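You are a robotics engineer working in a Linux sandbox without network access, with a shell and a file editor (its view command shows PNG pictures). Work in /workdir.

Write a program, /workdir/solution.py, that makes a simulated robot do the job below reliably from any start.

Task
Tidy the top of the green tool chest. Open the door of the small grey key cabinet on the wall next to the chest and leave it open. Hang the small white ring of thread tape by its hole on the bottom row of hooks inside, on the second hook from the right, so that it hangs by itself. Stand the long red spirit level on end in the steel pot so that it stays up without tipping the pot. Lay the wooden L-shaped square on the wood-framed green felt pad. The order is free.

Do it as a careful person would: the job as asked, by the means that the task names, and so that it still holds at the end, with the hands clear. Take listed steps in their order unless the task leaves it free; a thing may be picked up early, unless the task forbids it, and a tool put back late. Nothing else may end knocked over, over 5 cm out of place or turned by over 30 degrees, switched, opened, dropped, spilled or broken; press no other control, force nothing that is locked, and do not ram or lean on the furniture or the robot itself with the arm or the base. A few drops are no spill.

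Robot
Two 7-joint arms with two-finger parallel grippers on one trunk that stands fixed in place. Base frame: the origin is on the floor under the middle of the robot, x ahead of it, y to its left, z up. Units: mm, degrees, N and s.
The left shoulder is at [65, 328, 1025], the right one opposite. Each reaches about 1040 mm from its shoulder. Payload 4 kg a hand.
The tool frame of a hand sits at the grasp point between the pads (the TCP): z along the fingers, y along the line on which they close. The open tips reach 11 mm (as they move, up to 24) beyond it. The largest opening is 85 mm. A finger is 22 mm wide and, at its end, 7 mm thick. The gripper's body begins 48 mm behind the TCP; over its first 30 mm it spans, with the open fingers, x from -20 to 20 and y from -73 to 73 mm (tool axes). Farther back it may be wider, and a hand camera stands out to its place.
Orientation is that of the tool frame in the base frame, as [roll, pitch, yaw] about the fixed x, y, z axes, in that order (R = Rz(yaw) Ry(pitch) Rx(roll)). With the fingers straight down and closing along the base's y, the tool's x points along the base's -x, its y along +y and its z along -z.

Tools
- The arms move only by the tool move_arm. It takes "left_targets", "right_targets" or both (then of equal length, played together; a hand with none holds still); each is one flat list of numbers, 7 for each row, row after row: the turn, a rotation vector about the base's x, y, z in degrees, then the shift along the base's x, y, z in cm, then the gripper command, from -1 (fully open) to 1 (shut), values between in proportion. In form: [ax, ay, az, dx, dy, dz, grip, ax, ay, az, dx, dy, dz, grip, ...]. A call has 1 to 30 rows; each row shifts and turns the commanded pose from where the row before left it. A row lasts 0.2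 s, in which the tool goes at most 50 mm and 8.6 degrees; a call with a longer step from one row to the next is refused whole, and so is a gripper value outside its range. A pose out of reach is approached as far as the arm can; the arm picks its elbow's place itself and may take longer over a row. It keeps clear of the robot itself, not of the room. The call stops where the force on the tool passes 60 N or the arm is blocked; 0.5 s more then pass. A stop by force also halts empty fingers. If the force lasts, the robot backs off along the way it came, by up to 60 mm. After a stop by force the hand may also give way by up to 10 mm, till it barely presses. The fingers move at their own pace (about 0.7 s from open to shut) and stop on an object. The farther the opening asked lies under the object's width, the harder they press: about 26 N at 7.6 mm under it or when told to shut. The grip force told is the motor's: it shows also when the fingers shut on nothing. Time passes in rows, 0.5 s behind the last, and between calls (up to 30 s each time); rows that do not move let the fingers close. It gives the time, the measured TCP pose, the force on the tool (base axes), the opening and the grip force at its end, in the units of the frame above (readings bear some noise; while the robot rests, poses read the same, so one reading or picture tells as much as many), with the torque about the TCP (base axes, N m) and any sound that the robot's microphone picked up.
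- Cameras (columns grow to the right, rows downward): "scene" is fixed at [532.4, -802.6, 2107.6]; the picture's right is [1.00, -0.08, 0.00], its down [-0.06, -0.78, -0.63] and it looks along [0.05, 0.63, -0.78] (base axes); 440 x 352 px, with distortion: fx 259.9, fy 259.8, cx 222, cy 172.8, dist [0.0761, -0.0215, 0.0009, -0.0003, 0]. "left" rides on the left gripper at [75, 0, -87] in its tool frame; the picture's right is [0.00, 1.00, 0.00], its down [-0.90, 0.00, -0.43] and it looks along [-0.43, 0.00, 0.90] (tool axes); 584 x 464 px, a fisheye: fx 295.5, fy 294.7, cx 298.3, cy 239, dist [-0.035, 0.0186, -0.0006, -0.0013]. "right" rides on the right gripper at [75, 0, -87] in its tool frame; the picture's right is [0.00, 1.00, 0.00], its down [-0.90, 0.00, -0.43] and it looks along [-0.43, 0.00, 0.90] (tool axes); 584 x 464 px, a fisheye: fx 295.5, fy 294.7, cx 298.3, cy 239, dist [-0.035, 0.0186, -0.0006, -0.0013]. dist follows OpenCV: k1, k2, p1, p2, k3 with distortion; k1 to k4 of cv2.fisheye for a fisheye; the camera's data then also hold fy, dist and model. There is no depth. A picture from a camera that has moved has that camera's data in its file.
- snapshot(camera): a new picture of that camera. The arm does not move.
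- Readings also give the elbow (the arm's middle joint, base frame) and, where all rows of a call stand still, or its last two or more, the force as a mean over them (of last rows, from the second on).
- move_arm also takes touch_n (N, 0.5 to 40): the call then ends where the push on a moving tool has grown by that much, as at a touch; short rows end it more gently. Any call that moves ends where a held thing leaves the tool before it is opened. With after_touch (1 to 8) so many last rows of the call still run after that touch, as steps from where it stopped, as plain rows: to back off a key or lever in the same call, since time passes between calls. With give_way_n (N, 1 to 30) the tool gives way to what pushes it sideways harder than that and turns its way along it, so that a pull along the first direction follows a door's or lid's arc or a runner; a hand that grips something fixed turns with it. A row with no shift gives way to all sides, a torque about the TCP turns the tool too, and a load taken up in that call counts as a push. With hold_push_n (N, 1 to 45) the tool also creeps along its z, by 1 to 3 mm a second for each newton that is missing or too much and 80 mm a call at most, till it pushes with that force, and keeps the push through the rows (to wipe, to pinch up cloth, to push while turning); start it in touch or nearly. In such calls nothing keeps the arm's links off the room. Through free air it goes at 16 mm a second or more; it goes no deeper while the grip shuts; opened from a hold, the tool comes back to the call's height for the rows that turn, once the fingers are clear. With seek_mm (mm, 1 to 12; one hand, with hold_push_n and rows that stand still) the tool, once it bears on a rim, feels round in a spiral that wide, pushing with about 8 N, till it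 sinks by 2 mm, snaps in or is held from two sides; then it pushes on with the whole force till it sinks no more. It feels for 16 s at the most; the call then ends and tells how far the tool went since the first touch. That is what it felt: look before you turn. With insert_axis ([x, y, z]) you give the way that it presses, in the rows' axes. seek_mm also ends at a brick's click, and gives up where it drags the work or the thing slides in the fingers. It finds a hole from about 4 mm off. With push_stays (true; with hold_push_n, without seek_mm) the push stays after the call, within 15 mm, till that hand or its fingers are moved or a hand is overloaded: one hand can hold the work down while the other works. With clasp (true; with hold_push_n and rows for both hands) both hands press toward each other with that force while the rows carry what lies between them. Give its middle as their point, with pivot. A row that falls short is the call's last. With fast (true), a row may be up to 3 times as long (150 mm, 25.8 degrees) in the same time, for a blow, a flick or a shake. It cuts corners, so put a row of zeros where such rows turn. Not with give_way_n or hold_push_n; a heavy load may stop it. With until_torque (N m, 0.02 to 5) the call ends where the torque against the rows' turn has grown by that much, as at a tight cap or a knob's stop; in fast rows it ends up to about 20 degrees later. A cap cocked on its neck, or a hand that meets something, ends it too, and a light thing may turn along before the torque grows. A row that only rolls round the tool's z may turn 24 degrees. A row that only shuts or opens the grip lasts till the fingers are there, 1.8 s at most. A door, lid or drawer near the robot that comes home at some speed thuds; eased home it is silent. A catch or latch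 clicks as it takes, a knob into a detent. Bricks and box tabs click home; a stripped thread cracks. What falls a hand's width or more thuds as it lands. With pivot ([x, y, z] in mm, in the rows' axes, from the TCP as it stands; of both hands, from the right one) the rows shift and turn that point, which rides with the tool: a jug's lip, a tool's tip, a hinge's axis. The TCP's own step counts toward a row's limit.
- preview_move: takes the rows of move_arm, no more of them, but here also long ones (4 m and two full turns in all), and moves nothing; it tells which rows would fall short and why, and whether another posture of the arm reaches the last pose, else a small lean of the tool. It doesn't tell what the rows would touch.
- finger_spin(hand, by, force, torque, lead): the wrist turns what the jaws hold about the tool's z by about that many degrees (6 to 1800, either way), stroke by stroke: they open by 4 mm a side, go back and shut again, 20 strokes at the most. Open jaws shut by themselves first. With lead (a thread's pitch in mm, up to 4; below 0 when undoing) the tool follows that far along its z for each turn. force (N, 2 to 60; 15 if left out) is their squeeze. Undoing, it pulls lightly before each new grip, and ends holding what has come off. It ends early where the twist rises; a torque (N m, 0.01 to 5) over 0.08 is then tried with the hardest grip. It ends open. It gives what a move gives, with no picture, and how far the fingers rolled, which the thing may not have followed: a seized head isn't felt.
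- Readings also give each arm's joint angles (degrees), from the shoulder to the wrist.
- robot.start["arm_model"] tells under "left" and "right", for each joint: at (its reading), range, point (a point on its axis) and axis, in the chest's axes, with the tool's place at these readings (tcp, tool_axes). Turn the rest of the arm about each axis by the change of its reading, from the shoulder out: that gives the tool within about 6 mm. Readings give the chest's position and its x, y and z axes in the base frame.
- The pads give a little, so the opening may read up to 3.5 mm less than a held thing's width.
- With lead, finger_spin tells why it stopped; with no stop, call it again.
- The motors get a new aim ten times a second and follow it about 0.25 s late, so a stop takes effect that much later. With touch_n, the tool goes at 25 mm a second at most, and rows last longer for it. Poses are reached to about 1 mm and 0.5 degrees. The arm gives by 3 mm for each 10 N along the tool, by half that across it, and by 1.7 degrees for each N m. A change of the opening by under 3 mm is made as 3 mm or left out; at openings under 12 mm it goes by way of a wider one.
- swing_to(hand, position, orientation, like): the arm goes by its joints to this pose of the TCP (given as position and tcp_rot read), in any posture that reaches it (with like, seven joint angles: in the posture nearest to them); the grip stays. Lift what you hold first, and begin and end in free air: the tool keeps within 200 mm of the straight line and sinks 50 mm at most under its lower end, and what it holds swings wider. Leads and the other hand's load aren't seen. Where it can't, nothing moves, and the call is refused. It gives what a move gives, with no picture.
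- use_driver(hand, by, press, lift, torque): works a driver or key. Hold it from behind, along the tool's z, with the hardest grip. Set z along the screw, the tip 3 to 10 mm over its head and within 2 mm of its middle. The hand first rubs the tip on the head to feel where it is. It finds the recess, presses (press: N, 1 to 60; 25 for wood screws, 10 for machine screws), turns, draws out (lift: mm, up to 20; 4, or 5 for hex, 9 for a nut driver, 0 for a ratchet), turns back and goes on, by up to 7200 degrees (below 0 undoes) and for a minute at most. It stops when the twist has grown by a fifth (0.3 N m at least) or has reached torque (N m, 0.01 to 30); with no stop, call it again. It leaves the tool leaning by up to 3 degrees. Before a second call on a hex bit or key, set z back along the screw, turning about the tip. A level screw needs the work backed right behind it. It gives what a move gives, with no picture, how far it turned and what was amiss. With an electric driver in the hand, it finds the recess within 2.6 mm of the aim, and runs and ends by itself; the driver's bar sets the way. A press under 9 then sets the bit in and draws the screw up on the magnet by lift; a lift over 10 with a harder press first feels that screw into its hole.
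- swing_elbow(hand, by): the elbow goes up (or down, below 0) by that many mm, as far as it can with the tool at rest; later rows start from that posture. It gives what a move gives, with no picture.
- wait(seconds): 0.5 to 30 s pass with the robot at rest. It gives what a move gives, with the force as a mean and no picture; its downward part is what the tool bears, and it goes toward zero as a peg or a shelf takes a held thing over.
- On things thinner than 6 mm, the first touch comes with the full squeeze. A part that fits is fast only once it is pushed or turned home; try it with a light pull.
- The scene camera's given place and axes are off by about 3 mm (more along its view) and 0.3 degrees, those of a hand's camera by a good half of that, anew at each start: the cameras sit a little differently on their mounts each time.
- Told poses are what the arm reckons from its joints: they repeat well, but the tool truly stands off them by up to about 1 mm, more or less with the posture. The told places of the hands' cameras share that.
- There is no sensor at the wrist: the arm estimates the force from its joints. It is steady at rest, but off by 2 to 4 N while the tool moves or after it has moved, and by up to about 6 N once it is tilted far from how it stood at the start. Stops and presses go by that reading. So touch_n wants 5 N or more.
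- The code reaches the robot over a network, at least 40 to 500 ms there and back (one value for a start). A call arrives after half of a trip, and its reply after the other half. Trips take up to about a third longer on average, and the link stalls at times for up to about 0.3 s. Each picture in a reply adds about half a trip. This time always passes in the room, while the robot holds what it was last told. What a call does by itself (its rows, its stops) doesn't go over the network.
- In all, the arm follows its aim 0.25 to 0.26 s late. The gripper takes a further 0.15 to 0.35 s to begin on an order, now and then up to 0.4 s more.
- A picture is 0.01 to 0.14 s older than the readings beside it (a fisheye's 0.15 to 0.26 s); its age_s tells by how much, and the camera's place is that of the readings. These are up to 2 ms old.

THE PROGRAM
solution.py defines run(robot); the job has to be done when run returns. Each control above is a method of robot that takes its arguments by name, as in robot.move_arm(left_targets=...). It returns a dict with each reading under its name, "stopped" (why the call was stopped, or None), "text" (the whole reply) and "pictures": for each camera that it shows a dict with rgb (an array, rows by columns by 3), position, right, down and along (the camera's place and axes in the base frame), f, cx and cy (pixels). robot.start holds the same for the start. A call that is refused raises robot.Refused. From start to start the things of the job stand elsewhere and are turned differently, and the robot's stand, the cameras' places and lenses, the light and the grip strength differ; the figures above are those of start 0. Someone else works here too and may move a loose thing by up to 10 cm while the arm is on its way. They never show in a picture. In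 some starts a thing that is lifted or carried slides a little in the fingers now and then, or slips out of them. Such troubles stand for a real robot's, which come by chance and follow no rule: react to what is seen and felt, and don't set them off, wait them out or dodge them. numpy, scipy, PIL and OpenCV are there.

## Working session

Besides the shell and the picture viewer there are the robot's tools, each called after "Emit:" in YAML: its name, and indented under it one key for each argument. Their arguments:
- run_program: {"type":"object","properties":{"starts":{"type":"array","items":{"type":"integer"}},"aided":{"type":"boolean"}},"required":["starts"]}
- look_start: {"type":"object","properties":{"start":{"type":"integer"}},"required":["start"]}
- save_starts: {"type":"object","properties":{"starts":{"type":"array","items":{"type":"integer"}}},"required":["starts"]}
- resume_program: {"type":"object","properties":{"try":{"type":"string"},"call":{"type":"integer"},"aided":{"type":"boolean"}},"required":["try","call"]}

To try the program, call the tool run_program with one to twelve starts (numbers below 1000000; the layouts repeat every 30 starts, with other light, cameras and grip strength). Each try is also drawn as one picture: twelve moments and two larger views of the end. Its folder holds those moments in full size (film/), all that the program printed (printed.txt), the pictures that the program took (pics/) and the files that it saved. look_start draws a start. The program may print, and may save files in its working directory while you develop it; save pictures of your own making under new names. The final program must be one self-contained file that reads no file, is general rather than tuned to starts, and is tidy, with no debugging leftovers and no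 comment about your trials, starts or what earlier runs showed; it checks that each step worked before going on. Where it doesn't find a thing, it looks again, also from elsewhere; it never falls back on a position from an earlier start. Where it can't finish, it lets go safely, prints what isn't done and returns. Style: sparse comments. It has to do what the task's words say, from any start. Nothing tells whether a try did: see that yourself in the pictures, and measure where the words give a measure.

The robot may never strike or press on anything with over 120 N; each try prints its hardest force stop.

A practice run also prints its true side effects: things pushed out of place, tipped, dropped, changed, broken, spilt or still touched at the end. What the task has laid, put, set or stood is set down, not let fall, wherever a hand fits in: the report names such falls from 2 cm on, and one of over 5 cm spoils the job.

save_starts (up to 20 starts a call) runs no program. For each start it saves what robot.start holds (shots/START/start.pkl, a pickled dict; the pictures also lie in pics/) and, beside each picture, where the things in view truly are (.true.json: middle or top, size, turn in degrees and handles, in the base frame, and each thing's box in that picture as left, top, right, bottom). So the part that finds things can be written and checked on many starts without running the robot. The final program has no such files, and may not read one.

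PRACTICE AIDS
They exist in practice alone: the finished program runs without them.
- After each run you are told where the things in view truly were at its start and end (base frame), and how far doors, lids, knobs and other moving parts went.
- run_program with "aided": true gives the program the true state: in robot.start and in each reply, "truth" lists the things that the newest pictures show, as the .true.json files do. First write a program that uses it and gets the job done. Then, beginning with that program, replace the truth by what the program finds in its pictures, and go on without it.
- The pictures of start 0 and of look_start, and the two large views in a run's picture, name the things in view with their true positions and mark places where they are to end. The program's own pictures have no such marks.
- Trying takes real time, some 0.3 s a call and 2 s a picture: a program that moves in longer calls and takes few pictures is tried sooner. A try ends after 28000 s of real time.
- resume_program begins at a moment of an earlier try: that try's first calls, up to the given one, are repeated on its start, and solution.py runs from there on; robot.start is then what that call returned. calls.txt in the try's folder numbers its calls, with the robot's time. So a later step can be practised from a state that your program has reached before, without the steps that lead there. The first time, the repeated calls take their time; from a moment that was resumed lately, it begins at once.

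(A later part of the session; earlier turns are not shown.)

View /workdir/pics/m0.png

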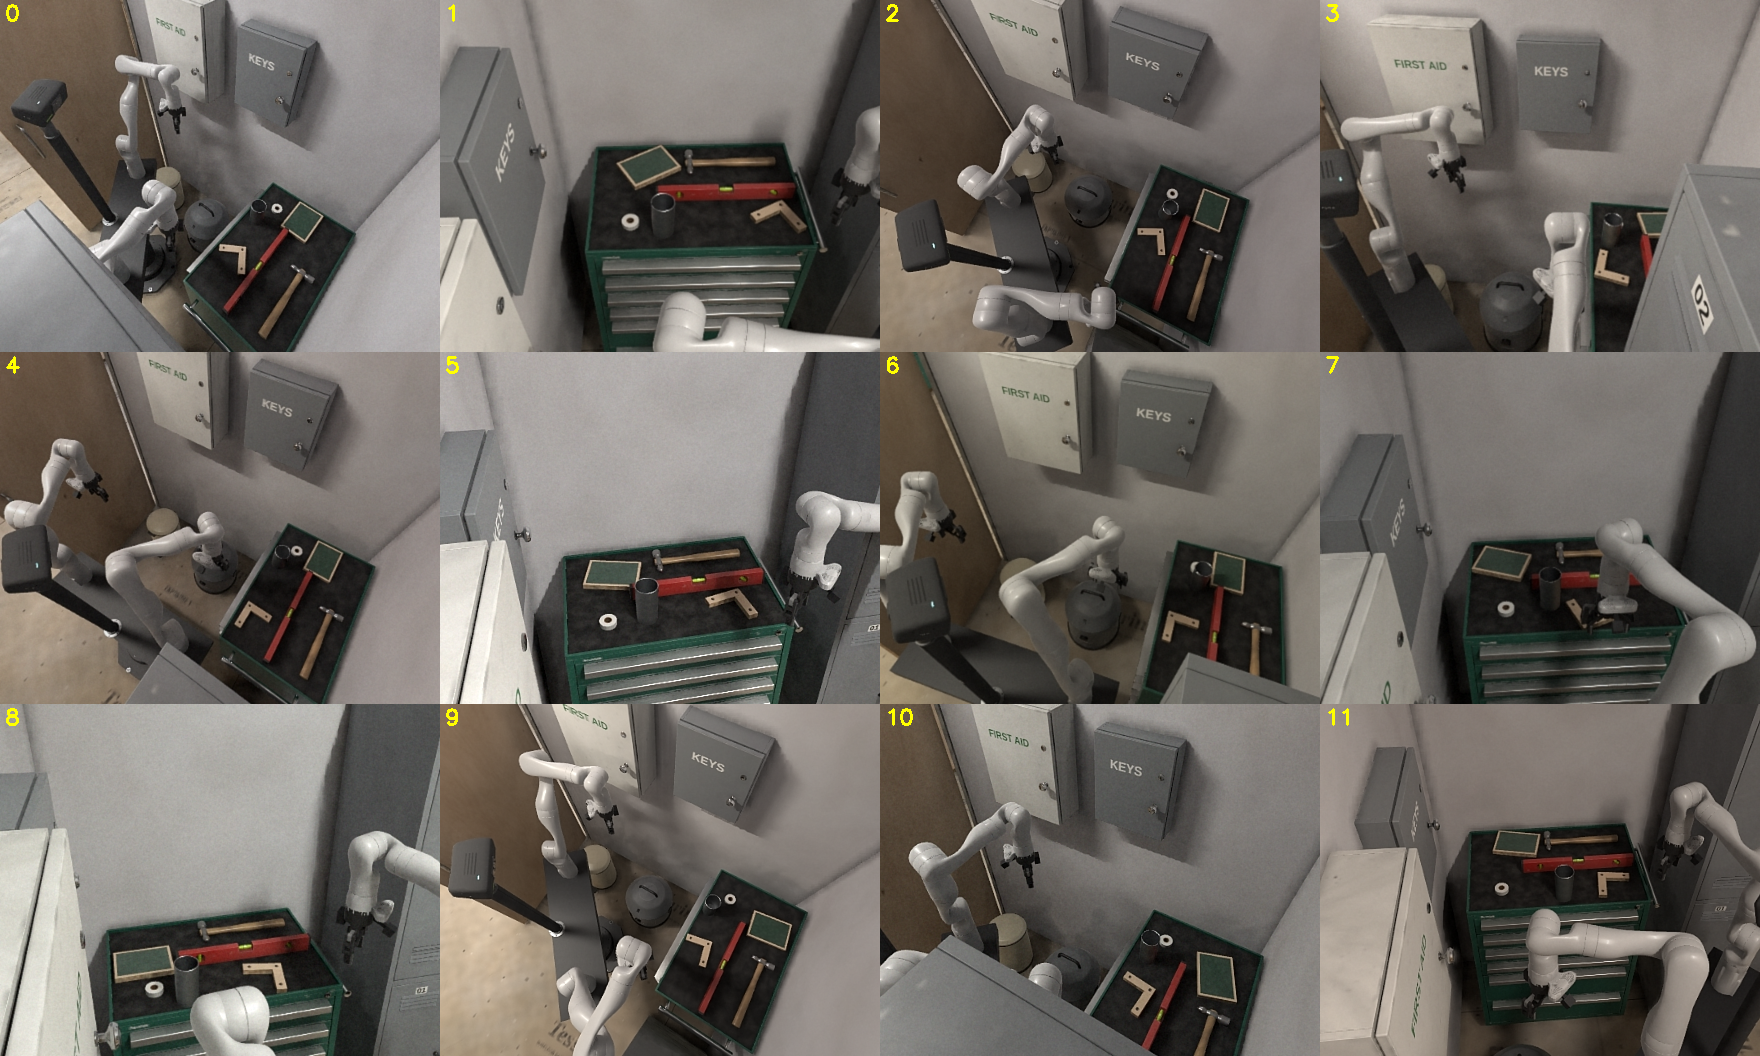

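View /workdir/pics/m1.png

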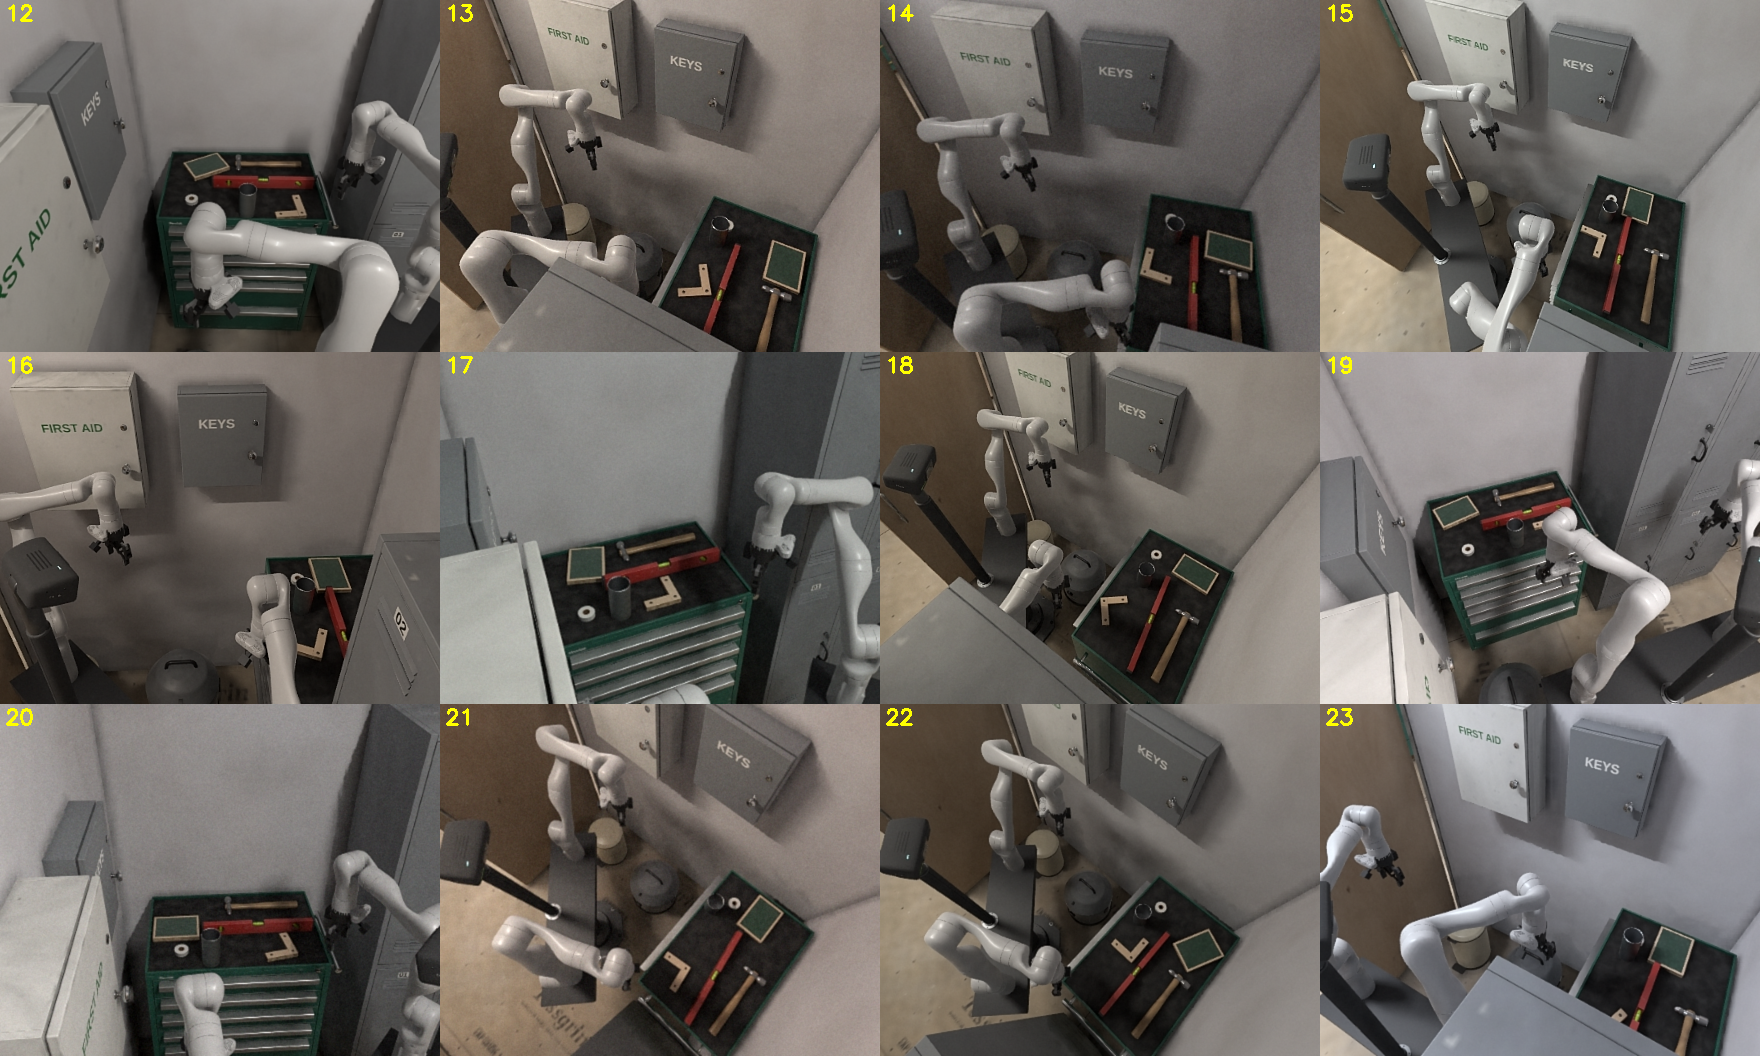

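View /workdir/pics/m2.png

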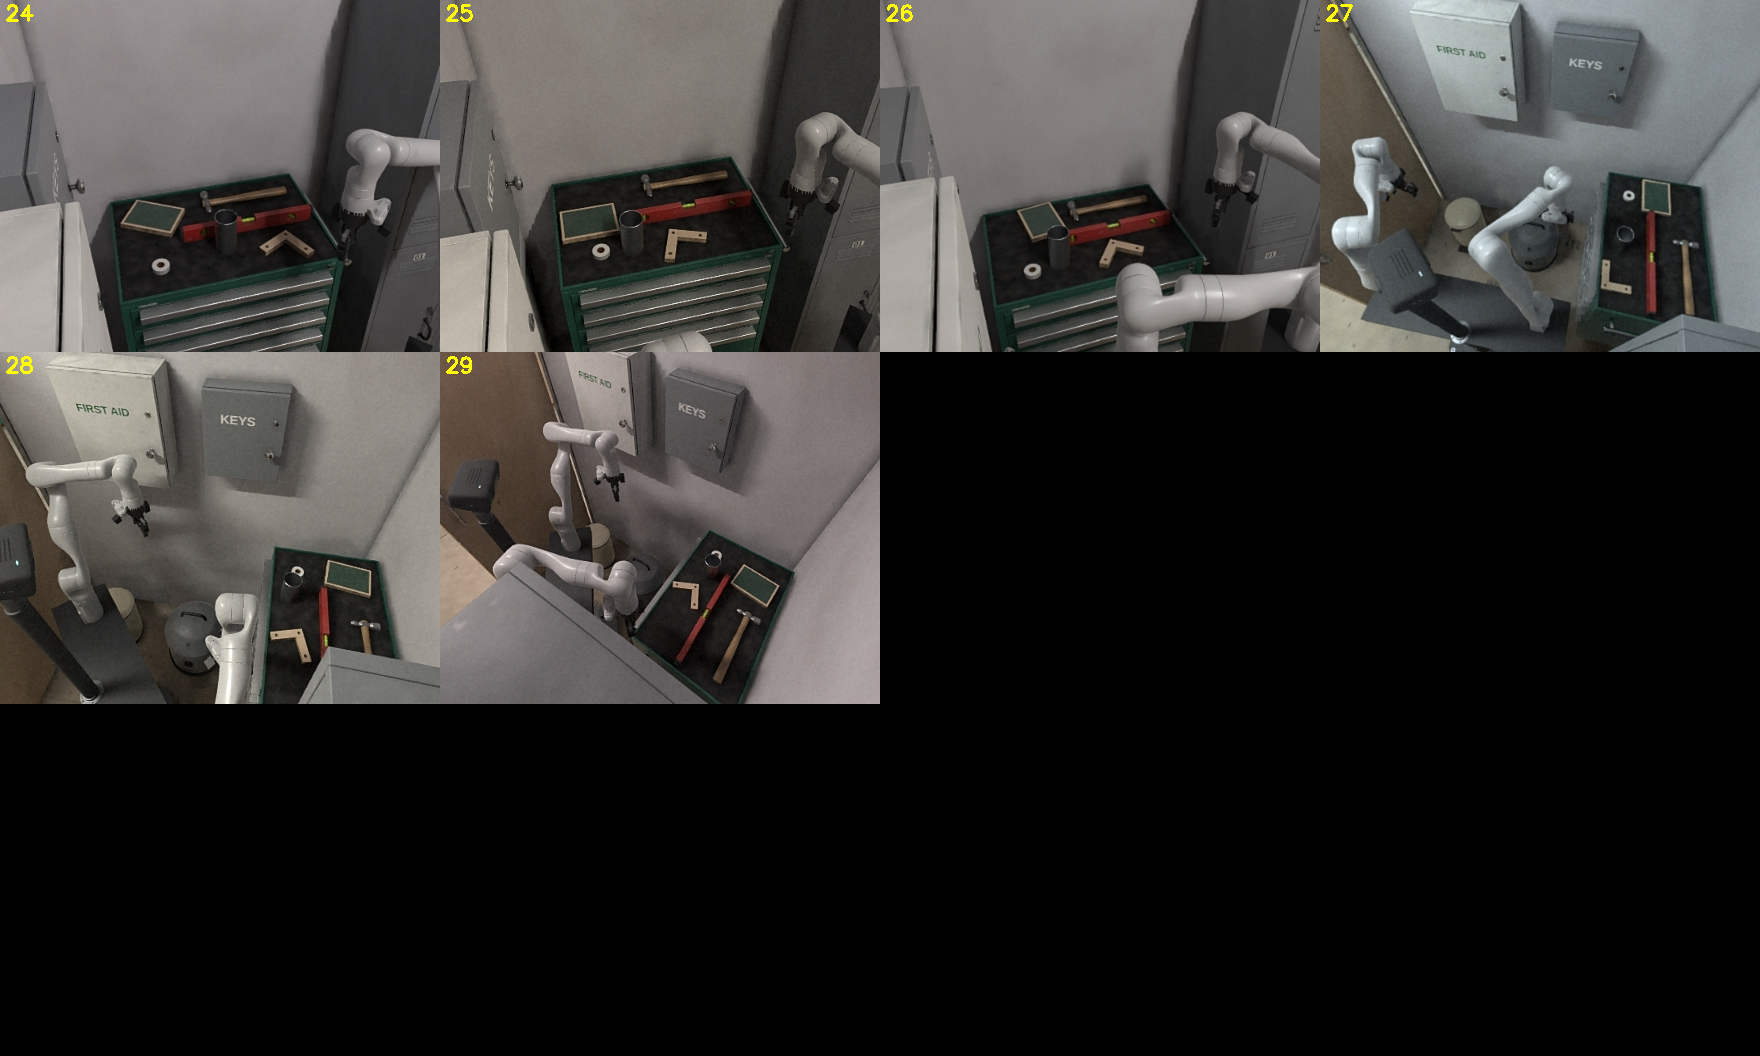

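```bash
cd /workdir; cat > summ.py <<'E'
import json,pickle,numpy as np
TR={}
for s in range(30):
    T={}
    for c in ['scene','left','right']:
        for t in json.load(open(f'shots/{s}/pics/000_{c}.true.json'))['things']: T.setdefault(t['name'],t)
    k=T.get('key cabinet door')
    if not k: print(s,'no door', {n:t['centre'] for n,t in T.items()}); continue
    c=np.array(k['centre']);p=np.array(k['pivot']);d=c-p
    a=np.degrees(np.arctan2(d[1],d[0]))
    yaw=round((a+87)/45)*45
    R=np.array([[np.cos(np.radians(yaw)),np.sin(np.radians(yaw)),0],[-np.sin(np.radians(yaw)),np.cos(np.radians(yaw)),0],[0,0,1]])
    def L(x): return np.round(R@(np.array(x)-[p[0],p[1],0])).astype(int).tolist()
    o=f'{s:2d} yaw {yaw:3d} piv {p[:2].astype(int).tolist()} robot {L([0,0,0])[:2]} h {L(k["handles"][0])}'
    for n in ['thread tape','spirit level','stick pot','clamping square','felted display panel']:
        if n in T: o+=f' | {n.split()[-1]} {L(T[n]["centre"])[:2]} {int((T[n]["yaw"]-yaw+180)%360-180)}'
        else: o+=' | none'
    print(o)
E
python3 summ.py
```

```text
 0 yaw  45 piv [680, 296] robot [-690, 272] h [-25, -252, 1444] | tape [-180, -438] 0 | level [-485, -539] 0 | pot [-294, -393] 54 | square [-527, -428] 125 | panel [-160, -569] 0
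 1 yaw  45 piv [680, 438] robot [-791, 171] h [-25, -252, 1444] | tape [-180, -439] 0 | level [-485, -539] 0 | pot [-281, -411] 52 | square [-634, -427] 26 | panel [-240, -680] -150
 2 yaw  45 piv [680, 438] robot [-791, 171] h [-25, -252, 1444] | tape [-180, -439] 0 | level [-485, -539] 0 | pot [-289, -442] -109 | square [-443, -426] 114 | panel [-180, -634] -179
 3 yaw  45 piv [680, 296] robot [-690, 272] h [-25, -252, 1444] | none | level [-485, -539] 0 | pot [-276, -404] -175 | square [-403, -410] -101 | panel [-160, -631] -82
 4 yaw   0 piv [890, -171] robot [-890, 171] h [-24, -253, 1444] | tape [-180, -439] 0 | level [-485, -539] 0 | pot [-284, -389] 47 | square [-591, -419] 179 | panel [-160, -569] 0
 5 yaw  45 piv [680, 296] robot [-690, 272] h [-25, -252, 1444] | tape [-180, -438] 0 | level [-485, -539] 0 | pot [-300, -443] 40 | square [-564, -431] 12 | panel [-216, -653] 166
 6 yaw   0 piv [840, -221] robot [-840, 221] h [-24, -253, 1444] | tape [-180, -439] 0 | level [-485, -539] 0 | pot [-260, -452] 83 | square [-485, -420] 179 | panel [-160, -569] 0
 7 yaw  90 piv [171, 790] robot [-790, 171] h [-24, -253, 1444] | tape [-180, -439] 0 | level [-485, -539] 0 | pot [-323, -461] 94 | square [-451, -415] -159 | panel [-167, -660] -20
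 8 yaw  45 piv [680, 367] robot [-740, 221] h [-25, -252, 1444] | tape [-180, -439] 0 | level [-485, -539] 0 | pot [-269, -382] -105 | square [-509, -413] -11 | panel [-160, -569] 0
 9 yaw  45 piv [680, 296] robot [-690, 272] h [-25, -252, 1444] | tape [-180, -438] 0 | level [-485, -539] 0 | pot [-277, -372] -80 | square [-485, -407] 101 | panel [-226, -660] -83
10 yaw  45 piv [680, 438] robot [-791, 171] h [-25, -252, 1444] | tape [-180, -439] 0 | level [-485, -539] 0 | pot [-281, -404] -37 | square [-450, -421] 84 | panel [-233, -655] -161
11 yaw  45 piv [680, 438] robot [-791, 171] h [-25, -252, 1444] | tape [-180, -439] 0 | level [-485, -539] 0 | pot [-412, -392] 176 | square [-610, -424] 83 | panel [-250, -693] 168
12 yaw  45 piv [680, 438] robot [-791, 171] h [-25, -252, 1444] | tape [-180, -439] 0 | level [-485, -539] 0 | pot [-409, -373] -46 | square [-578, -403] -84 | panel [-230, -671] -151
13 yaw  45 piv [680, 367] robot [-740, 221] h [-25, -252, 1444] | tape [-180, -439] 0 | level [-495, -512] -179 | pot [-267, -424] 42 | square [-474, -402] 30 | panel [-255, -695] -178
14 yaw  45 piv [680, 367] robot [-740, 221] h [-25, -252, 1444] | tape [-180, -439] 0 | level [-485, -539] 0 | pot [-279, -443] 150 | square [-414, -402] -96 | panel [-277, -677] -95
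15 yaw  45 piv [680, 296] robot [-690, 272] h [-25, -252, 1444] | tape [-180, -438] 0 | level [-485, -539] 0 | pot [-292, -435] 127 | square [-440, -402] 88 | panel [-160, -569] 0
16 yaw  45 piv [680, 296] robot [-690, 272] h [-25, -252, 1444] | tape [-180, -438] 0 | level [-485, -539] 0 | pot [-323, -428] -87 | square [-471, -417] -23 | panel [-160, -569] 0
17 yaw  45 piv [680, 296] robot [-690, 272] h [-25, -252, 1444] | tape [-180, -438] 0 | level [-485, -539] 0 | pot [-284, -407] -169 | square [-426, -443] -91 | panel [-235, -675] -104
18 yaw  45 piv [680, 296] robot [-690, 272] h [-25, -252, 1444] | tape [-180, -438] 0 | level [-490, -571] -173 | pot [-342, -457] 2 | square [-537, -421] -141 | panel [-165, -636] 87
19 yaw  90 piv [271, 790] robot [-790, 271] h [-24, -253, 1444] | tape [-180, -439] 0 | level [-485, -539] 0 | pot [-393, -414] 154 | square [-551, -422] -1 | panel [-172, -672] -167
20 yaw  45 piv [680, 367] robot [-740, 221] h [-25, -252, 1444] | tape [-180, -439] 0 | level [-485, -539] 0 | pot [-291, -383] -90 | square [-547, -435] -79 | panel [-160, -569] 0
21 yaw  45 piv [680, 367] robot [-740, 221] h [-25, -252, 1444] | tape [-180, -439] 0 | level [-496, -561] -173 | pot [-265, -370] 105 | square [-603, -414] 97 | panel [-160, -569] 0
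22 yaw  45 piv [644, 402] robot [-740, 171] h [-24, -253, 1444] | tape [-180, -438] 0 | level [-485, -539] 0 | pot [-288, -403] 70 | square [-407, -441] 0 | panel [-224, -681] 155
23 yaw   0 piv [890, -171] robot [-890, 171] h [-24, -253, 1444] | none | level [-485, -539] 0 | pot [-257, -428] 91 | square [-523, -432] -22 | panel [-160, -569] 0
24 yaw  45 piv [680, 296] robot [-690, 272] h [-25, -252, 1444] | tape [-180, -438] 0 | level [-485, -539] 0 | pot [-392, -472] 80 | square [-569, -404] 26 | panel [-189, -665] 149
25 yaw  45 piv [680, 367] robot [-740, 221] h [-25, -252, 1444] | tape [-180, -439] 0 | level [-485, -539] 0 | pot [-279, -437] 80 | square [-438, -396] 69 | panel [-160, -569] 0
26 yaw  45 piv [680, 438] robot [-791, 171] h [-25, -252, 1444] | tape [-180, -439] 0 | level [-485, -539] 0 | pot [-274, -456] -53 | square [-474, -414] 54 | panel [-255, -680] 98
27 yaw   0 piv [840, -221] robot [-840, 221] h [-24, -253, 1444] | tape [-180, -439] 0 | level [-485, -539] 0 | pot [-444, -408] 1 | square [-588, -402] -88 | panel [-160, -569] 0
28 yaw  45 piv [680, 296] robot [-690, 272] h [-25, -252, 1444] | tape [-180, -438] 0 | level [-485, -539] 0 | pot [-307, -404] -114 | square [-517, -416] 107 | panel [-170, -648] -98
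29 yaw  45 piv [644, 402] robot [-740, 171] h [-24, -253, 1444] | tape [-180, -438] 0 | level [-485, -539] 0 | pot [-290, -458] -138 | square [-452, -419] 117 | panel [-224, -657] -94
```

```bash
cd /workdir; cat > k0.py <<'E'
import pickle,numpy as np
from scipy.spatial.transform import Rotation as Ro
np.set_printoptions(precision=2,suppress=True,linewidth=160)
for s in [0,1]:
  d=pickle.load(open(f'shots/{s}/start.pkl','rb'))
  for h in ['left','right']:
    m=d['arm_model'][h]
    P=np.array(m['point']);A=np.array(m['axis']);q=np.array(m['at'])
    R=np.eye(3);t=np.zeros(3);P0=[];A0=[]
    for i in range(7):
        P0.append(R@P[i]+t);A0.append(R@A[i])
        Ri=Ro.from_rotvec(A[i]/np.linalg.norm(A[i])*np.radians(-q[i])).as_matrix()
        t=R@(P[i]-Ri@P[i])+t;R=R@Ri
    print(s,h);print(np.hstack([P0,A0]));print(R@np.array(m['tcp'])+t,(R@np.array(m['tool_axes']).T).T.ravel())
for s in range(30):
  d=pickle.load(open(f'shots/{s}/start.pkl','rb'))
  print(s,d['left_joint angles'],d['right_joint angles'])
E
python3 k0.py
```

```text
0 left
[[  60.    330.   -128.4     0.      0.     -1.  ]
 [  60.03  335.41    0.     -0.      1.      0.  ]
 [  60.    341.75  210.38    0.     -0.      1.  ]
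 [  60.07  335.31  420.79   -0.      1.      0.  ]
 [  60.07  328.93  629.15    0.     -0.      1.  ]
 [  60.13  328.76  735.07    0.      1.      0.  ]
 [  60.13  328.61  902.47    0.     -0.      1.  ]]
[  60.1   328.63 1044.57] [-1. -0.  0.  0. -1. -0.  0. -0.  1.]
0 right
[[  60.   -330.   -128.4     0.      0.      1.  ]
 [  59.97 -335.37   -0.      0.      1.      0.  ]
 [  59.95 -341.77  210.41    0.      0.     -1.  ]
 [  59.94 -335.32  420.75    0.      1.     -0.  ]
 [  59.98 -328.98  629.22    0.     -0.     -1.  ]
 [  59.91 -328.8   735.15    0.      1.     -0.  ]
 [  59.9  -328.63  902.65   -0.     -0.     -1.  ]]
[  59.9  -328.57 1044.65] [-1.  0.  0. -0. -1.  0.  0.  0.  1.]
1 left
[[  60.    330.   -128.4     0.      0.     -1.  ]
 [  59.98  335.41    0.      0.      1.      0.  ]
 [  60.03  341.73  210.4     0.     -0.      1.  ]
 [  59.99  335.33  420.76   -0.      1.      0.  ]
 [  60.02  328.89  629.22    0.     -0.      1.  ]
 [  60.06  328.71  735.14   -0.      1.      0.  ]
 [  60.01  328.57  902.54    0.     -0.      1.  ]]
[  59.96  328.56 1044.64] [-1. -0.  0.  0. -1. -0.  0. -0.  1.]
1 right
[[  60.   -330.   -128.4     0.      0.      1.  ]
 [  59.99 -335.41    0.      0.      1.      0.  ]
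 [  60.03 -341.76  210.36    0.     -0.     -1.  ]
 [  60.02 -335.33  420.75    0.      1.     -0.  ]
 [  59.99 -329.    629.24    0.     -0.     -1.  ]
 [  59.98 -328.82  735.1     0.      1.     -0.  ]
 [  60.01 -328.58  902.6    -0.     -0.     -1.  ]]
[  60.1 -328.5 1044.6] [-1.  0.  0. -0. -1.  0.  0.  0.  1.]
0 [109.1, -33.3, 66.5, 92.8, 30.8, 100.1, 139.5] [116.8, -42.0, 60.0, 92.8, 37.4, 107.4, 128.2]
1 [-109.2, -21.1, -77.1, 89.8, -20.7, 94.7, -148.7] [87.0, 13.8, 108.6, 93.0, -13.1, 91.5, -158.2]
2 [-109.2, -21.1, -77.1, 89.8, -20.7, 94.7, -148.7] [87.0, 13.7, 108.6, 92.9, -13.0, 91.5, -158.2]
3 [108.8, -33.5, 66.5, 92.7, 30.6, 100.2, 139.5] [116.8, -42.1, 60.0, 92.8, 37.3, 107.1, 127.7]
4 [-106.6, -14.6, -83.4, 89.8, -14.6, 91.9, -157.1] [-109.7, -22.0, -76.3, 89.8, -21.5, 95.1, -147.5]
5 [109.1, -33.2, 66.6, 92.8, 30.8, 100.1, 139.5] [116.9, -42.0, 60.0, 92.7, 37.4, 107.4, 128.2]
6 [-106.6, -14.6, -83.5, 89.7, -14.5, 91.9, -157.1] [-109.8, -22.1, -76.4, 89.8, -21.5, 95.1, -147.5]
7 [-106.6, -14.7, -83.4, 89.8, -14.5, 91.9, -157.1] [-109.7, -22.0, -76.3, 89.9, -21.5, 95.1, -147.6]
8 [109.1, -33.2, 66.5, 92.9, 30.8, 100.2, 139.6] [87.0, 13.8, 108.6, 92.9, -13.1, 91.5, -158.2]
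9 [109.1, -33.3, 66.6, 92.8, 30.7, 100.2, 139.5] [116.8, -42.0, 60.0, 92.7, 37.4, 107.4, 128.2]
10 [-109.1, -21.0, -77.1, 89.8, -20.6, 94.5, -148.8] [86.9, 13.8, 108.7, 93.0, -13.1, 91.3, -158.0]
11 [-109.2, -21.1, -77.1, 89.8, -20.5, 94.8, -148.8] [87.0, 13.8, 108.6, 92.9, -13.1, 91.4, -158.2]
12 [-109.2, -21.1, -77.1, 89.8, -20.6, 94.7, -148.7] [86.9, 13.8, 108.6, 92.9, -13.1, 91.5, -158.2]
13 [109.1, -33.3, 66.7, 92.7, 30.7, 100.1, 139.5] [86.9, 13.8, 108.6, 93.0, -13.1, 91.5, -158.2]
14 [109.1, -33.2, 66.5, 92.8, 30.7, 100.2, 139.5] [87.0, 13.8, 108.6, 93.0, -13.1, 91.5, -158.2]
15 [109.0, -33.2, 66.5, 92.8, 30.7, 100.1, 139.4] [116.9, -42.0, 60.0, 92.7, 37.4, 107.4, 128.2]
16 [109.0, -33.2, 66.6, 92.8, 30.8, 100.2, 139.5] [116.9, -42.0, 60.0, 92.7, 37.4, 107.4, 128.2]
17 [109.0, -33.3, 66.6, 92.8, 30.7, 100.2, 139.5] [116.8, -42.0, 60.0, 92.7, 37.4, 107.4, 128.2]
18 [109.1, -33.3, 66.6, 92.7, 30.8, 100.1, 139.5] [116.8, -42.0, 60.0, 92.7, 37.4, 107.4, 128.1]
19 [-106.6, -14.6, -83.4, 89.8, -14.5, 91.9, -157.1] [-109.7, -22.0, -76.3, 89.8, -21.5, 95.1, -147.6]
20 [109.1, -33.3, 66.6, 92.8, 30.8, 100.2, 139.5] [86.9, 13.8, 108.6, 92.9, -13.1, 91.5, -158.2]
21 [109.1, -33.3, 66.6, 92.7, 30.7, 100.2, 139.5] [86.9, 13.8, 108.5, 93.1, -13.1, 91.5, -158.2]
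22 [109.1, -33.2, 66.5, 92.8, 30.7, 100.2, 139.5] [86.9, 13.8, 108.6, 93.0, -13.1, 91.6, -158.1]
23 [-106.5, -14.8, -83.2, 89.8, -14.6, 91.9, -156.9] [-109.8, -22.0, -76.3, 89.8, -21.4, 95.1, -147.5]
24 [109.1, -33.2, 66.6, 92.9, 30.8, 100.2, 139.4] [116.9, -42.1, 60.1, 92.7, 37.4, 107.4, 128.2]
25 [109.1, -33.2, 66.5, 92.8, 30.7, 100.1, 139.5] [87.0, 13.8, 108.6, 93.0, -13.1, 91.5, -158.2]
26 [-109.2, -21.1, -77.1, 89.8, -20.7, 94.7, -148.8] [86.9, 13.8, 108.6, 92.9, -13.1, 91.5, -158.2]
27 [-106.6, -14.6, -83.4, 89.8, -14.6, 91.9, -157.1] [-109.7, -22.0, -76.3, 89.9, -21.5, 95.2, -147.6]
28 [109.1, -33.2, 66.6, 92.8, 30.9, 100.2, 139.5] [116.9, -42.0, 60.0, 92.7, 37.4, 107.4, 128.2]
29 [109.1, -33.3, 66.5, 92.8, 30.7, 100.2, 139.5] [87.0, 13.8, 108.6, 92.9, -13.1, 91.5, -158.2]
```

```bash
mkdir -p /workdir/src /workdir/dev; cd /workdir; cat > src/a_kin.py <<'E'
import cv2
import numpy as np
from scipy import ndimage
from scipy.optimize import least_squares
from scipy.spatial.transform import Rotation

UP = np.array([0.0, 0.0, 1.0])


def unit(v):
    v = np.asarray(v, float)
    return v / np.linalg.norm(v, axis=-1, keepdims=True)


def turn(axis, degrees):
    return Rotation.from_rotvec(unit(axis) * np.radians(degrees)).as_matrix()


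def pose(R=np.eye(3), p=(0, 0, 0)):
    T = np.eye(4)
    T[:3, :3], T[:3, 3] = R, p
    return T


def flat_pose(x, y, z, yaw):
    return pose(turn(UP, yaw), (x, y, z))


def inv(T):
    return pose(T[:3, :3].T, -T[:3, :3].T @ T[:3, 3])


def apply(T, points):
    return np.asarray(points, float) @ T[:3, :3].T + T[:3, 3]


def shifted(T, by):
    return pose(T[:3, :3], T[:3, 3] + by)


def tool_axes(z, x):
    z = unit(z)
    x = unit(x - np.dot(x, z) * z)
    return np.column_stack([x, np.cross(z, x), z])


def gap(A, B):
    """Shift (mm) and rotation vector (degrees) that lead from pose A to pose B."""
    return B[:3, 3] - A[:3, 3], Rotation.from_matrix(B[:3, :3] @ A[:3, :3].T).as_rotvec(degrees=True)


def between(A, B, mm, degrees):
    d, r = gap(A, B)
    n = max(1, int(np.ceil(max(np.linalg.norm(d) / mm, np.linalg.norm(r) / degrees))))
    return [pose(Rotation.from_rotvec(r * k / n, degrees=True).as_matrix() @ A[:3, :3], A[:3, 3] + d * k / n)
            for k in range(1, n + 1)]


def spin(axis, angles):
    K = np.cross(np.eye(3), axis)
    a = np.radians(angles)[:, None, None]
    return np.eye(3) + np.sin(a) * K + (1 - np.cos(a)) * (K @ K)


def zyz(R, sign):
    b = sign * np.arccos(np.clip(R[:, 2, 2], -1, 1))
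    a = np.arctan2(sign * R[:, 1, 2], sign * R[:, 0, 2])
    c = np.arctan2(sign * R[:, 2, 1], -sign * R[:, 2, 0])
    return np.degrees(np.column_stack([a, b, c]))


class Kinematics:
    """One arm as a chain of screw axes, taken back to its upright zero posture."""

    def __init__(self, model, chest):
        T = np.eye(4)
        points, axes = [], []
        for p, a, q in zip(apply(chest, model["point"]), unit(model["axis"]) @ chest[:3, :3].T, model["at"]):
            points.append(apply(T, p))
            axes.append(T[:3, :3] @ a)
            R = turn(a, -q)
            T = T @ pose(R, p - R @ p)
        self.points, self.axes = np.array(points), np.array(axes)
        tool = Rotation.from_matrix(np.array(model["tool_axes"]).T).as_matrix()
        self.tool = T @ chest @ pose(tool, model["tcp"])
        self.low, self.high = np.array(model["range"]).T
        self.signs = np.sign(self.axes.sum(1))
        self.shoulder = np.r_[self.points[0, :2], self.points[1, 2]]
        self.upper = self.points[3, 2] - self.points[1, 2]
        self.fore = self.points[5, 2] - self.points[3, 2]
        self.hand = self.tool[2, 3] - self.points[5, 2]

    def chain(self, q):
        """Joint points, joint axes, tool axes and TCP for a batch of postures."""
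        q = np.atleast_2d(q)
        R = np.tile(np.eye(3), (len(q), 1, 1))
        p = np.tile(self.points[0], (len(q), 1))
        P, A = [], []
        for i, link in enumerate(np.diff(np.vstack([self.points, self.tool[:3, 3]]), axis=0)):
            P.append(p)
            A.append(R @ self.axes[i])
            R = R @ spin(self.axes[i], q[:, i])
            p = p + R @ link
        return np.stack(P, 1), np.stack(A, 1), R @ self.tool[:3, :3], p

    def forward(self, q):
        _, _, R, p = self.chain(q)
        return pose(R[0], p[0])

    def margin(self, q):
        return np.minimum(q - self.low, self.high - q).min(-1)

    def track(self, q, T, rounds=4):
        """The postures next to q that reach T (one pose or one each), and how far they miss it."""
        q = np.array(np.atleast_2d(q), float)
        for k in range(rounds + 1):
            P, A, R, p = self.chain(q)
            D = T[..., :3, :3] @ R.transpose(0, 2, 1)
            r = np.column_stack([D[:, 2, 1] - D[:, 1, 2], D[:, 0, 2] - D[:, 2, 0], D[:, 1, 0] - D[:, 0, 1]]) / 2
            e = np.hstack([(T[..., :3, 3] - p) / 300, r])
            if k < rounds:
                J = np.concatenate([np.cross(A, p[:, None] - P) / 300, A], 2)
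                step = J @ np.linalg.solve(J.transpose(0, 2, 1) @ J + 2e-4 * np.eye(6), e[:, :, None])
                q += np.clip(np.degrees(step[:, :, 0]), -15, 15)
        return q, np.linalg.norm(e, axis=1) * 300

    def postures(self, T, count=36):
        """Postures that reach T, all round the elbow's circle and on every branch."""
        wrist = T[:3, 3] - self.hand * T[:3, 2] - self.shoulder
        d = np.linalg.norm(wrist)
        bend = (d * d - self.upper ** 2 - self.fore ** 2) / (2 * self.upper * self.fore)
        if abs(bend) >= 1:
            return np.zeros((0, 7))
        w = wrist / d
        u = unit(UP - w[2] * w)
        swivel = np.linspace(-np.pi, np.pi, count, endpoint=False)[:, None]
        out = np.cos(swivel) * u + np.sin(swivel) * np.cross(w, u)
        c = (self.upper ** 2 + d * d - self.fore ** 2) / (2 * self.upper * d)
        s = np.sqrt(1 - c * c)
        z, x = c * w + s * out, s * w - c * out
        upper = np.stack([x, np.cross(z, x), z], 2)
        elbow = np.degrees(np.arccos(bend))
        rest = (upper @ turn([0, 1, 0], elbow)).transpose(0, 2, 1) @ T[:3, :3] @ self.tool[:3, :3].T
        q = np.vstack([np.column_stack([zyz(upper, a), np.full(count, elbow), zyz(rest, b)])
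                       for a in (1, -1) for b in (1, -1)]) * self.signs
        q = q[self.margin(q) > 0]
        if len(q):
            q, miss = self.track(q, T)
            q = q[(miss < 0.5) & (self.margin(q) > 0)]
        return q
E
cat > dev/common.py <<'E'
import sys,pickle,json,os
sys.path.insert(0,'/workdir/src')
from a_kin import *
np.set_printoptions(precision=1,suppress=True,linewidth=170)
def start(s): return pickle.load(open(f'/workdir/shots/{s%30}/start.pkl','rb'))
def truth(s):
    T={}
    for c in ['scene','left','right']:
        for t in json.load(open(f'/workdir/shots/{s%30}/pics/000_{c}.true.json'))['things']: T.setdefault(t['name'],t)
    return T
def true_room(s):
    k=truth(s)['key cabinet door']; p=np.array(k['pivot']); d=np.array(k['centre'])-p
    yaw=round((np.degrees(np.arctan2(d[1],d[0]))+87)/45)*45
    return flat_pose(p[0],p[1],0,yaw)
E
cat > dev/t1.py <<'E'
from common import *
import time
d=start(0); chest=pose(np.array(d['chest axes']).T,d['chest position'])
for h in ['left','right']:
    K=Kinematics(d['arm_model'][h],chest)
    for s in [0,1,4]:
        e=start(s); T=K.forward(e[h+'_joint angles']); print(T[:3,3],e[h+'_position'])
    t=time.time(); Q=K.postures(T); print(len(Q),time.time()-t); print(Q[np.argmin(np.abs(Q-e[h+'_joint angles']).sum(1))],e[h+'_joint angles'])
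E
cd dev; python3 t1.py
```

```text
[ 374.1  335.  1129.4] [374.0, 335.4, 1129.2]
[ 373.9  334.8 1129.7] [373.8, 335.0, 1129.5]
[ 373.2  335.1 1129.5] [373.7, 335.3, 1129.6]
64 0.003650188446044922
[-107.5  -17.1  -80.9   89.8  -16.9   92.9 -153.9] [-106.6, -14.6, -83.4, 89.8, -14.6, 91.9, -157.1]
[ 373.  -336.  1129.1] [373.4, -335.5, 1129.1]
[ 373.3 -335.2 1129. ] [373.7, -335.5, 1129.1]
[ 374.3 -335.5 1129.8] [374.0, -334.9, 1129.5]
64 0.002312183380126953
[-110.1  -22.8  -75.6   89.8  -22.2   95.5 -146.5] [-109.7, -22.0, -76.3, 89.8, -21.5, 95.1, -147.5]
```

```bash
cd /workdir; cat > dev/tri.py <<'E'
from common import *
def ray(c,uv):
    K=np.array([[c['f'],0,c['cx']],[0,c['fy'],c['cy']],[0,0,1.]])
    uv=np.array(uv,float).reshape(-1,1,2); D=np.array(c['dist'],float)
    n=(cv2.fisheye.undistortPoints(uv,K,D) if c['model']=='fisheye' else cv2.undistortPoints(uv,K,D)).reshape(-1,2)
    return unit(n[:,:1]*np.array(c['right'])+n[:,1:]*np.array(c['down'])+np.array(c['along']))
def tri(obs):
    A=np.zeros((3,3));b=np.zeros(3)
    for p,d in obs:
        M=np.eye(3)-np.outer(d,d);A+=M;b+=M@p
    x=np.linalg.solve(A,b)
    return x,[round(float(np.linalg.norm(np.cross(x-p,d))),1) for p,d in obs]
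def sc(s,uv,room=False):
    c=start(s)['pictures']['scene']; p=c['position']; d=ray(c,uv)[0]
    if room:
        T=inv(true_room(s)); return apply(T,p),T[:3,:3]@d
    return p,d
if __name__=='__main__':
    print('head',tri([sc(0,(40,100)),sc(2,(42,232)),sc(4,(26,203)),sc(9,(32,165)),sc(15,(48,158)),sc(27,(82,270))]))
    print('mast foot',tri([sc(2,(127,264)),sc(4,(112,277)),sc(9,(118,226)),sc(15,(122,257)),sc(27,(142,338))]))
    print('chest FL',tri([sc(0,(273,183),1),sc(2,(281,166),1),sc(1,(586-440,252),1),sc(27,(289,172),1),sc(9,(281,166),1)]))
    print('chest BL',tri([sc(0,(356,234),1),sc(2,(370,187),1),sc(1,(597-440,145),1),sc(27,(380,174),1),sc(9,(368,208),1)]))
    print('chest FR',tri([sc(0,(184,292),1),sc(2,(228,293),1),sc(1,(819-440,244),1),sc(27,(277,316),1),sc(9,(216,287),1)]))
    print('chest BR',tri([sc(2,(334,345),1),sc(1,(786-440,141),1),sc(25,(293,156),1)]))
E
cd dev; python3 tri.py
```

```text
head (array([ -16.4,    1.9, 1551.9]), [7.4, 13.4, 9.8, 4.6, 11.3, 19.7])
mast foot (array([-64.5,  17.7, 670.9]), [14.7, 10.1, 4.7, 5.4, 14.4])
chest FL (array([ -56.5, -336. ,  970.1]), [5.5, 11.3, 1.4, 7.9, 10.0])
chest BL (array([ -44.8, -772.5, 1008.5]), [32.9, 39.7, 20.1, 25.0, 15.3])
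chest FR (array([-740.5, -345.7,  951.2]), [17.2, 16.2, 13.4, 20.1, 23.5])
chest BR (array([-731.8, -800.9,  975.2]), [21.4, 10.3, 12.3])
```

```bash
cd /workdir; cat > dev/explore_lib.py <<'E'
def box(frame, x, y, z):
    lo, hi = np.array([x, y, z], float).T
    return inv(frame @ pose(p=(lo + hi) / 2)), (hi - lo) / 2

def room_boxes(room):
    I=np.eye(4)
    return [box(room,(80,400),(-1000,2000),(0,3000)), box(room,(-3000,200),(-1200,-850),(0,3000)),
      box(room,(-50,80),(-305,5),(1280,1680)), box(room,(-110,80),(135,505),(1240,1720)),
      box(room,(-800,-40),(-800,-300),(0,975)), box(room,(-2000,-880),(-850,-300),(0,1850)),
      box(room,(-750,-100),(-720,-340),(0,1095)), box(room,(-3000,200),(860,1200),(0,3000)),
      box(I,(-110,10),(-60,60),(0,1500)), box(I,(-130,80),(-110,110),(1470,1640)), box(I,(-150,150),(-450,450),(0,745))]

HAND=np.array([[0,45,-5,18],[0,-45,-5,18],[0,50,-50,28],[0,-50,-50,28],[0,0,-70,35],[0,0,-110,50],[75,0,-100,35],[40,0,-120,30]],float)
def spheres(K,q):
    P,A,R,p=K.chain(q)
    C=[];r=[]
    for a,b,ts,rad in [(1,3,(.3,.5,.7,.85),50),(3,3,(0,),65),(3,5,(.25,.5,.75),48),(5,5,(0,),58),(5,6,(.35,.7,1),44)]:
        for t in ts: C.append(P[:,a]*(1-t)+P[:,b]*t); r.append(rad)
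    C=np.concatenate([np.stack(C,1),p[:,None]+HAND[:,:3]@R.transpose(0,2,1)],1)
    return C,np.r_[r,HAND[:,3]]
def clearance(K,q,boxes,other=None):
    C,r=spheres(K,q); best=np.full(len(C),1e9)
    for T,h in boxes:
        d=np.abs(apply(T,C))-h
        best=np.minimum(best,(np.linalg.norm(np.maximum(d,0),axis=2)+np.minimum(d.max(2),0)-r).min(1))
    if other is not None:
        best=np.minimum(best,(np.linalg.norm(C[:,:,None]-other[0][0],axis=3)-r[:,None]-other[1]).min((1,2)))
    return best

class X:
    def __init__(s,robot,room):
        s.r=robot; s.last=robot.start; d=robot.start
        chest=pose(np.array(d['chest axes']).T,d['chest position'])
        s.K={h:Kinematics(d['arm_model'][h],chest) for h in ('left','right')}
        s.boxes=room_boxes(room); s.room=room; s.g={'left':-1,'right':-1}; s.rng=np.random.default_rng(0)
    def q(s,h): return np.array(s.last[h+'_joint angles'])
    def T(s,h): return pose(Rotation.from_euler('xyz',s.last[h+'_tcp_rot'],degrees=True).as_matrix(),s.last[h+'_position'])
    def clear(s,h,q):
        o='left' if h=='right' else 'right'
        return clearance(s.K[h],q,s.boxes,spheres(s.K[o],s.q(o)))
    def edge(s,h,a,b):
        n=int(np.abs(b-a).max()/3)+2
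        return s.clear(h,np.linspace(a,b,n)).min()
    def swing(s,h,q):
        T=s.K[h].forward(q); t=s.last['t']
        s.last=s.r.swing_to(hand=h,position=T[:3,3].tolist(),orientation=Rotation.from_matrix(T[:3,:3]).as_euler('xyz',degrees=True).tolist(),like=q.tolist())
        print('swing',h,np.round(q),'->',np.round(s.q(h)),round(s.last['t']-t,1),s.last['stopped'])
    def goto(s,h,T):
        K=s.K[h]; Q=K.postures(T,72); 
        if not len(Q): print('no ik'); return False
        c=s.clear(h,Q); ok=(c>10)&(K.margin(Q)>5); Q=Q[ok]; c=c[ok]
        if not len(Q): print('no clear ik'); return False
        q0=s.q(h); order=np.argsort(np.linalg.norm(Q-q0,axis=1)-np.minimum(c,80))
        lim=min(10,s.clear(h,q0)[0]-1)
        path=None
        for i in order[:30]:
            if s.edge(h,q0,Q[i])>lim: path=[Q[i]]; break
        if path is None:
            for k in range(3000):
                g=Q[order[s.rng.integers(min(20,len(Q)))]]; v=np.clip((q0+g)/2+s.rng.normal(0,35,7),K.low+5,K.high-5)
                if s.clear(h,v)[0]>30 and s.edge(h,q0,v)>lim and s.edge(h,v,g)>lim: path=[v,g]; break
        if path is None: print('no path'); return False
        for g in path:
            a=s.q(h); n=int(np.ceil(np.abs(g-a).max()/50))
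            for k in range(1,n+1): s.swing(h,a+(g-a)*k/n)
        return True
    def line(s,h,T,grip=None,mm=40,deg=7,**kw):
        if grip is not None: s.g[h]=grip
        A=s.T(h); rows=[]
        for B in between(A,T,mm,deg):
            d,r=gap(A,B); rows+= [*r,*(d/10),s.g[h]]; A=B
        t=s.last['t']
        s.last=s.r.move_arm(**{h+'_targets':[float(v) for v in rows]},**kw)
        d,r=gap(s.T(h),T)
        print('line',h,len(rows)//7,'err',d.round(1),r.round(1),np.round(s.q(h)),round(s.last['t']-t,1),s.last['stopped'],'F',s.last[h+'_wrist_force'],'open',s.last[h+'_opening'],list(s.last.get('pictures',{})))
    def grip(s,h,g):
        s.g[h]=g; s.last=s.r.move_arm(**{h+'_targets':[0,0,0,0,0,0,g]}); print('grip',g,s.last[h+'_opening'],s.last[h+'_grip_force'],s.last[h+'_wrist_force'])
    def campose(s,eye,target,up=UP):
        eye=apply(s.room,eye); target=apply(s.room,target)
        Rc=tool_axes(target-eye,s.room[:3,:3]@np.array(up,float))
        R=Rc@turn([0,1,0],25.5)
        return pose(R,eye-R@np.array([75,0,-87.]))
    def look(s,h,eye,target,up=UP):
        print('look',h,eye,target)
        if s.goto(h,s.campose(eye,target,up)):
            s.r.wait(seconds=0.5)
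            s.last=s.r.snapshot(camera=h); return s.last['pictures'][h]

def true_room(st):
    k=[t for t in st['truth'] if t['name']=='key cabinet door'][0]; p=np.array(k['pivot']); d=np.array(k['centre'])-p
    yaw=round((np.degrees(np.arctan2(d[1],d[0]))+87)/45)*45
    return flat_pose(p[0],p[1],0,yaw)
E
cat > dev/e1.py <<'E'
def run(robot):
    np.set_printoptions(precision=1,suppress=True,linewidth=170)
    x=X(robot,true_room(robot.start))
    x.look('right',(-560,-330,1330),(-500,-520,960))
    print(x.last['text'])
    x.look('right',(-400,-330,1300),(-280,-520,960))
    x.look('right',(-370,-440,1230),(-200,-560,960))
    x.look('right',(-330,-350,1230),(-220,-430,960))
    x.look('right',(-380,-200,1480),(0,-170,1480))
    x.look('right',(-230,-300,1480),(0,-252,1444))
    x.look('right',(-200,-400,1440),(-20,-252,1444))
    x.look('right',(-560,-330,1330),(-500,-520,960))
    T=x.T('right'); x.line('right',shifted(T,[0,0,30])); print(x.last['text'])
    x.look('left',(-330,-60,1400),(0,-200,1444))
    x.look('left',(-200,-130,1450),(0,-252,1444))
    x.look('left',(-400,0,1300),(-800,-350,1300))
E
cat src/a_kin.py dev/explore_lib.py dev/e1.py > solution.py; python3 -c "import solution"
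```

```text
(no output)
```

Emit:
run_program:
  starts: [0]
  aided: true

```text
start 0: the program crashed; ended at 10 s after 5 calls; force stops 0; side effects: none; picture: runs/004_start0/film.png
truly, at the start (base frame, mm): key cabinet door middle [791.0, 196.0, 1480.0], turned to 0.0 degrees (shut 0.0, open 105.0); thread tape middle [863.0, -141.0, 968.0], turned 45.0 degrees; spirit level middle [718.0, -428.0, 986.0], turned 45.0 degrees; stick pot middle [750.0, -190.0, 1025.0], turned 99.0 degrees; clamping square middle [610.0, -379.0, 969.0], turned 170.0 degrees; felted display panel middle [969.0, -219.0, 969.0], turned 45.0 degrees; first aid cabinet door middle [416.0, 486.0, 1480.0], turned to 0.0 degrees (shut 0.0, open 105.0); top tool cabinet drawer middle [729.0, -305.0, 872.0], slid to 0.0 (shut 0.0, open 375.0)
truly, at the end (base frame, mm): key cabinet door middle [791.0, 196.0, 1480.0], turned to 0.0 degrees (shut 0.0, open 105.0); thread tape middle [863.0, -141.0, 968.0], turned 45.0 degrees; spirit level middle [718.0, -428.0, 986.0], turned 45.0 degrees; stick pot middle [750.0, -190.0, 1025.0], turned 99.0 degrees; clamping square middle [610.0, -379.0, 969.0], turned 170.0 degrees; felted display panel middle [969.0, -219.0, 969.0], turned 45.0 degrees; first aid cabinet door middle [416.0, 486.0, 1480.0], turned to 0.0 degrees (shut 0.0, open 105.0); top tool cabinet drawer middle [729.0, -305.0, 872.0], slid to 0.0 (shut 0.0, open 375.0); hammer middle [799.0, -559.0, 976.0], turned 45.0 degrees
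truly, parts that move: key cabinet door turns from 0 (shut) to 105 (open) degrees: 0 at the start, 0 to 0 on the way, 0 at the end; first aid cabinet door turns from 0 (shut) to 105 (open) degrees: 0 at the start, 0 to 0 on the way, 0 at the end; top tool cabinet drawer slides from 0 (shut) to 375 (open) mm: 0 at the start, 0 to 0 on the way, 0 at the end
look right (-560, -330, 1330) (-500, -520, 960)
swing right [102.  -9.  86.  96.   3.  96.  95.] -> [104. -10.  87.  96.   4.  96.  94.] 2.6 None
swing right [ 88.  24. 113. 100. -31.  84.  62.] -> [ 89.  23. 112. 100. -30.  83.  61.] 2.8 None
swing right [ 74.  57. 139. 104. -66.  72.  29.] -> [ 76.  56. 138. 104. -64.  70.  28.] 2.8 None
taken
look right (-400, -330, 1300) (-280, -520, 960)
Traceback (most recent call last):
  File "solution.py", line 248, in run
    x.look('right',(-400,-330,1300),(-280,-520,960))
    ~~~~~~^^^^^^^^^^^^^^^^^^^^^^^^^^^^^^^^^^^^^^^^^^
  File "solution.py", line 235, in look
    if s.goto(h,s.campose(eye,target,up)):
       ~~~~~~^^^^^^^^^^^^^^^^^^^^^^^^^^^^
  File "solution.py", line 201, in goto
    c=s.clear(h,Q); ok=(c>10)&(K.margin(Q)>5); Q=Q[ok]; c=c[ok]
  File "solution.py", line 190, in clear
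    return clearance(s.K[h],q,s.boxes,spheres(s.K[o],s.q(o)))
                                                     ~~~^^^
  File "solution.py", line 186, in q
    def q(s,h): return np.array(s.last[h+'_joint angles'])
                                ~~~~~~^^^^^^^^^^^^^^^^^^^
KeyError: 'left_joint angles'
```

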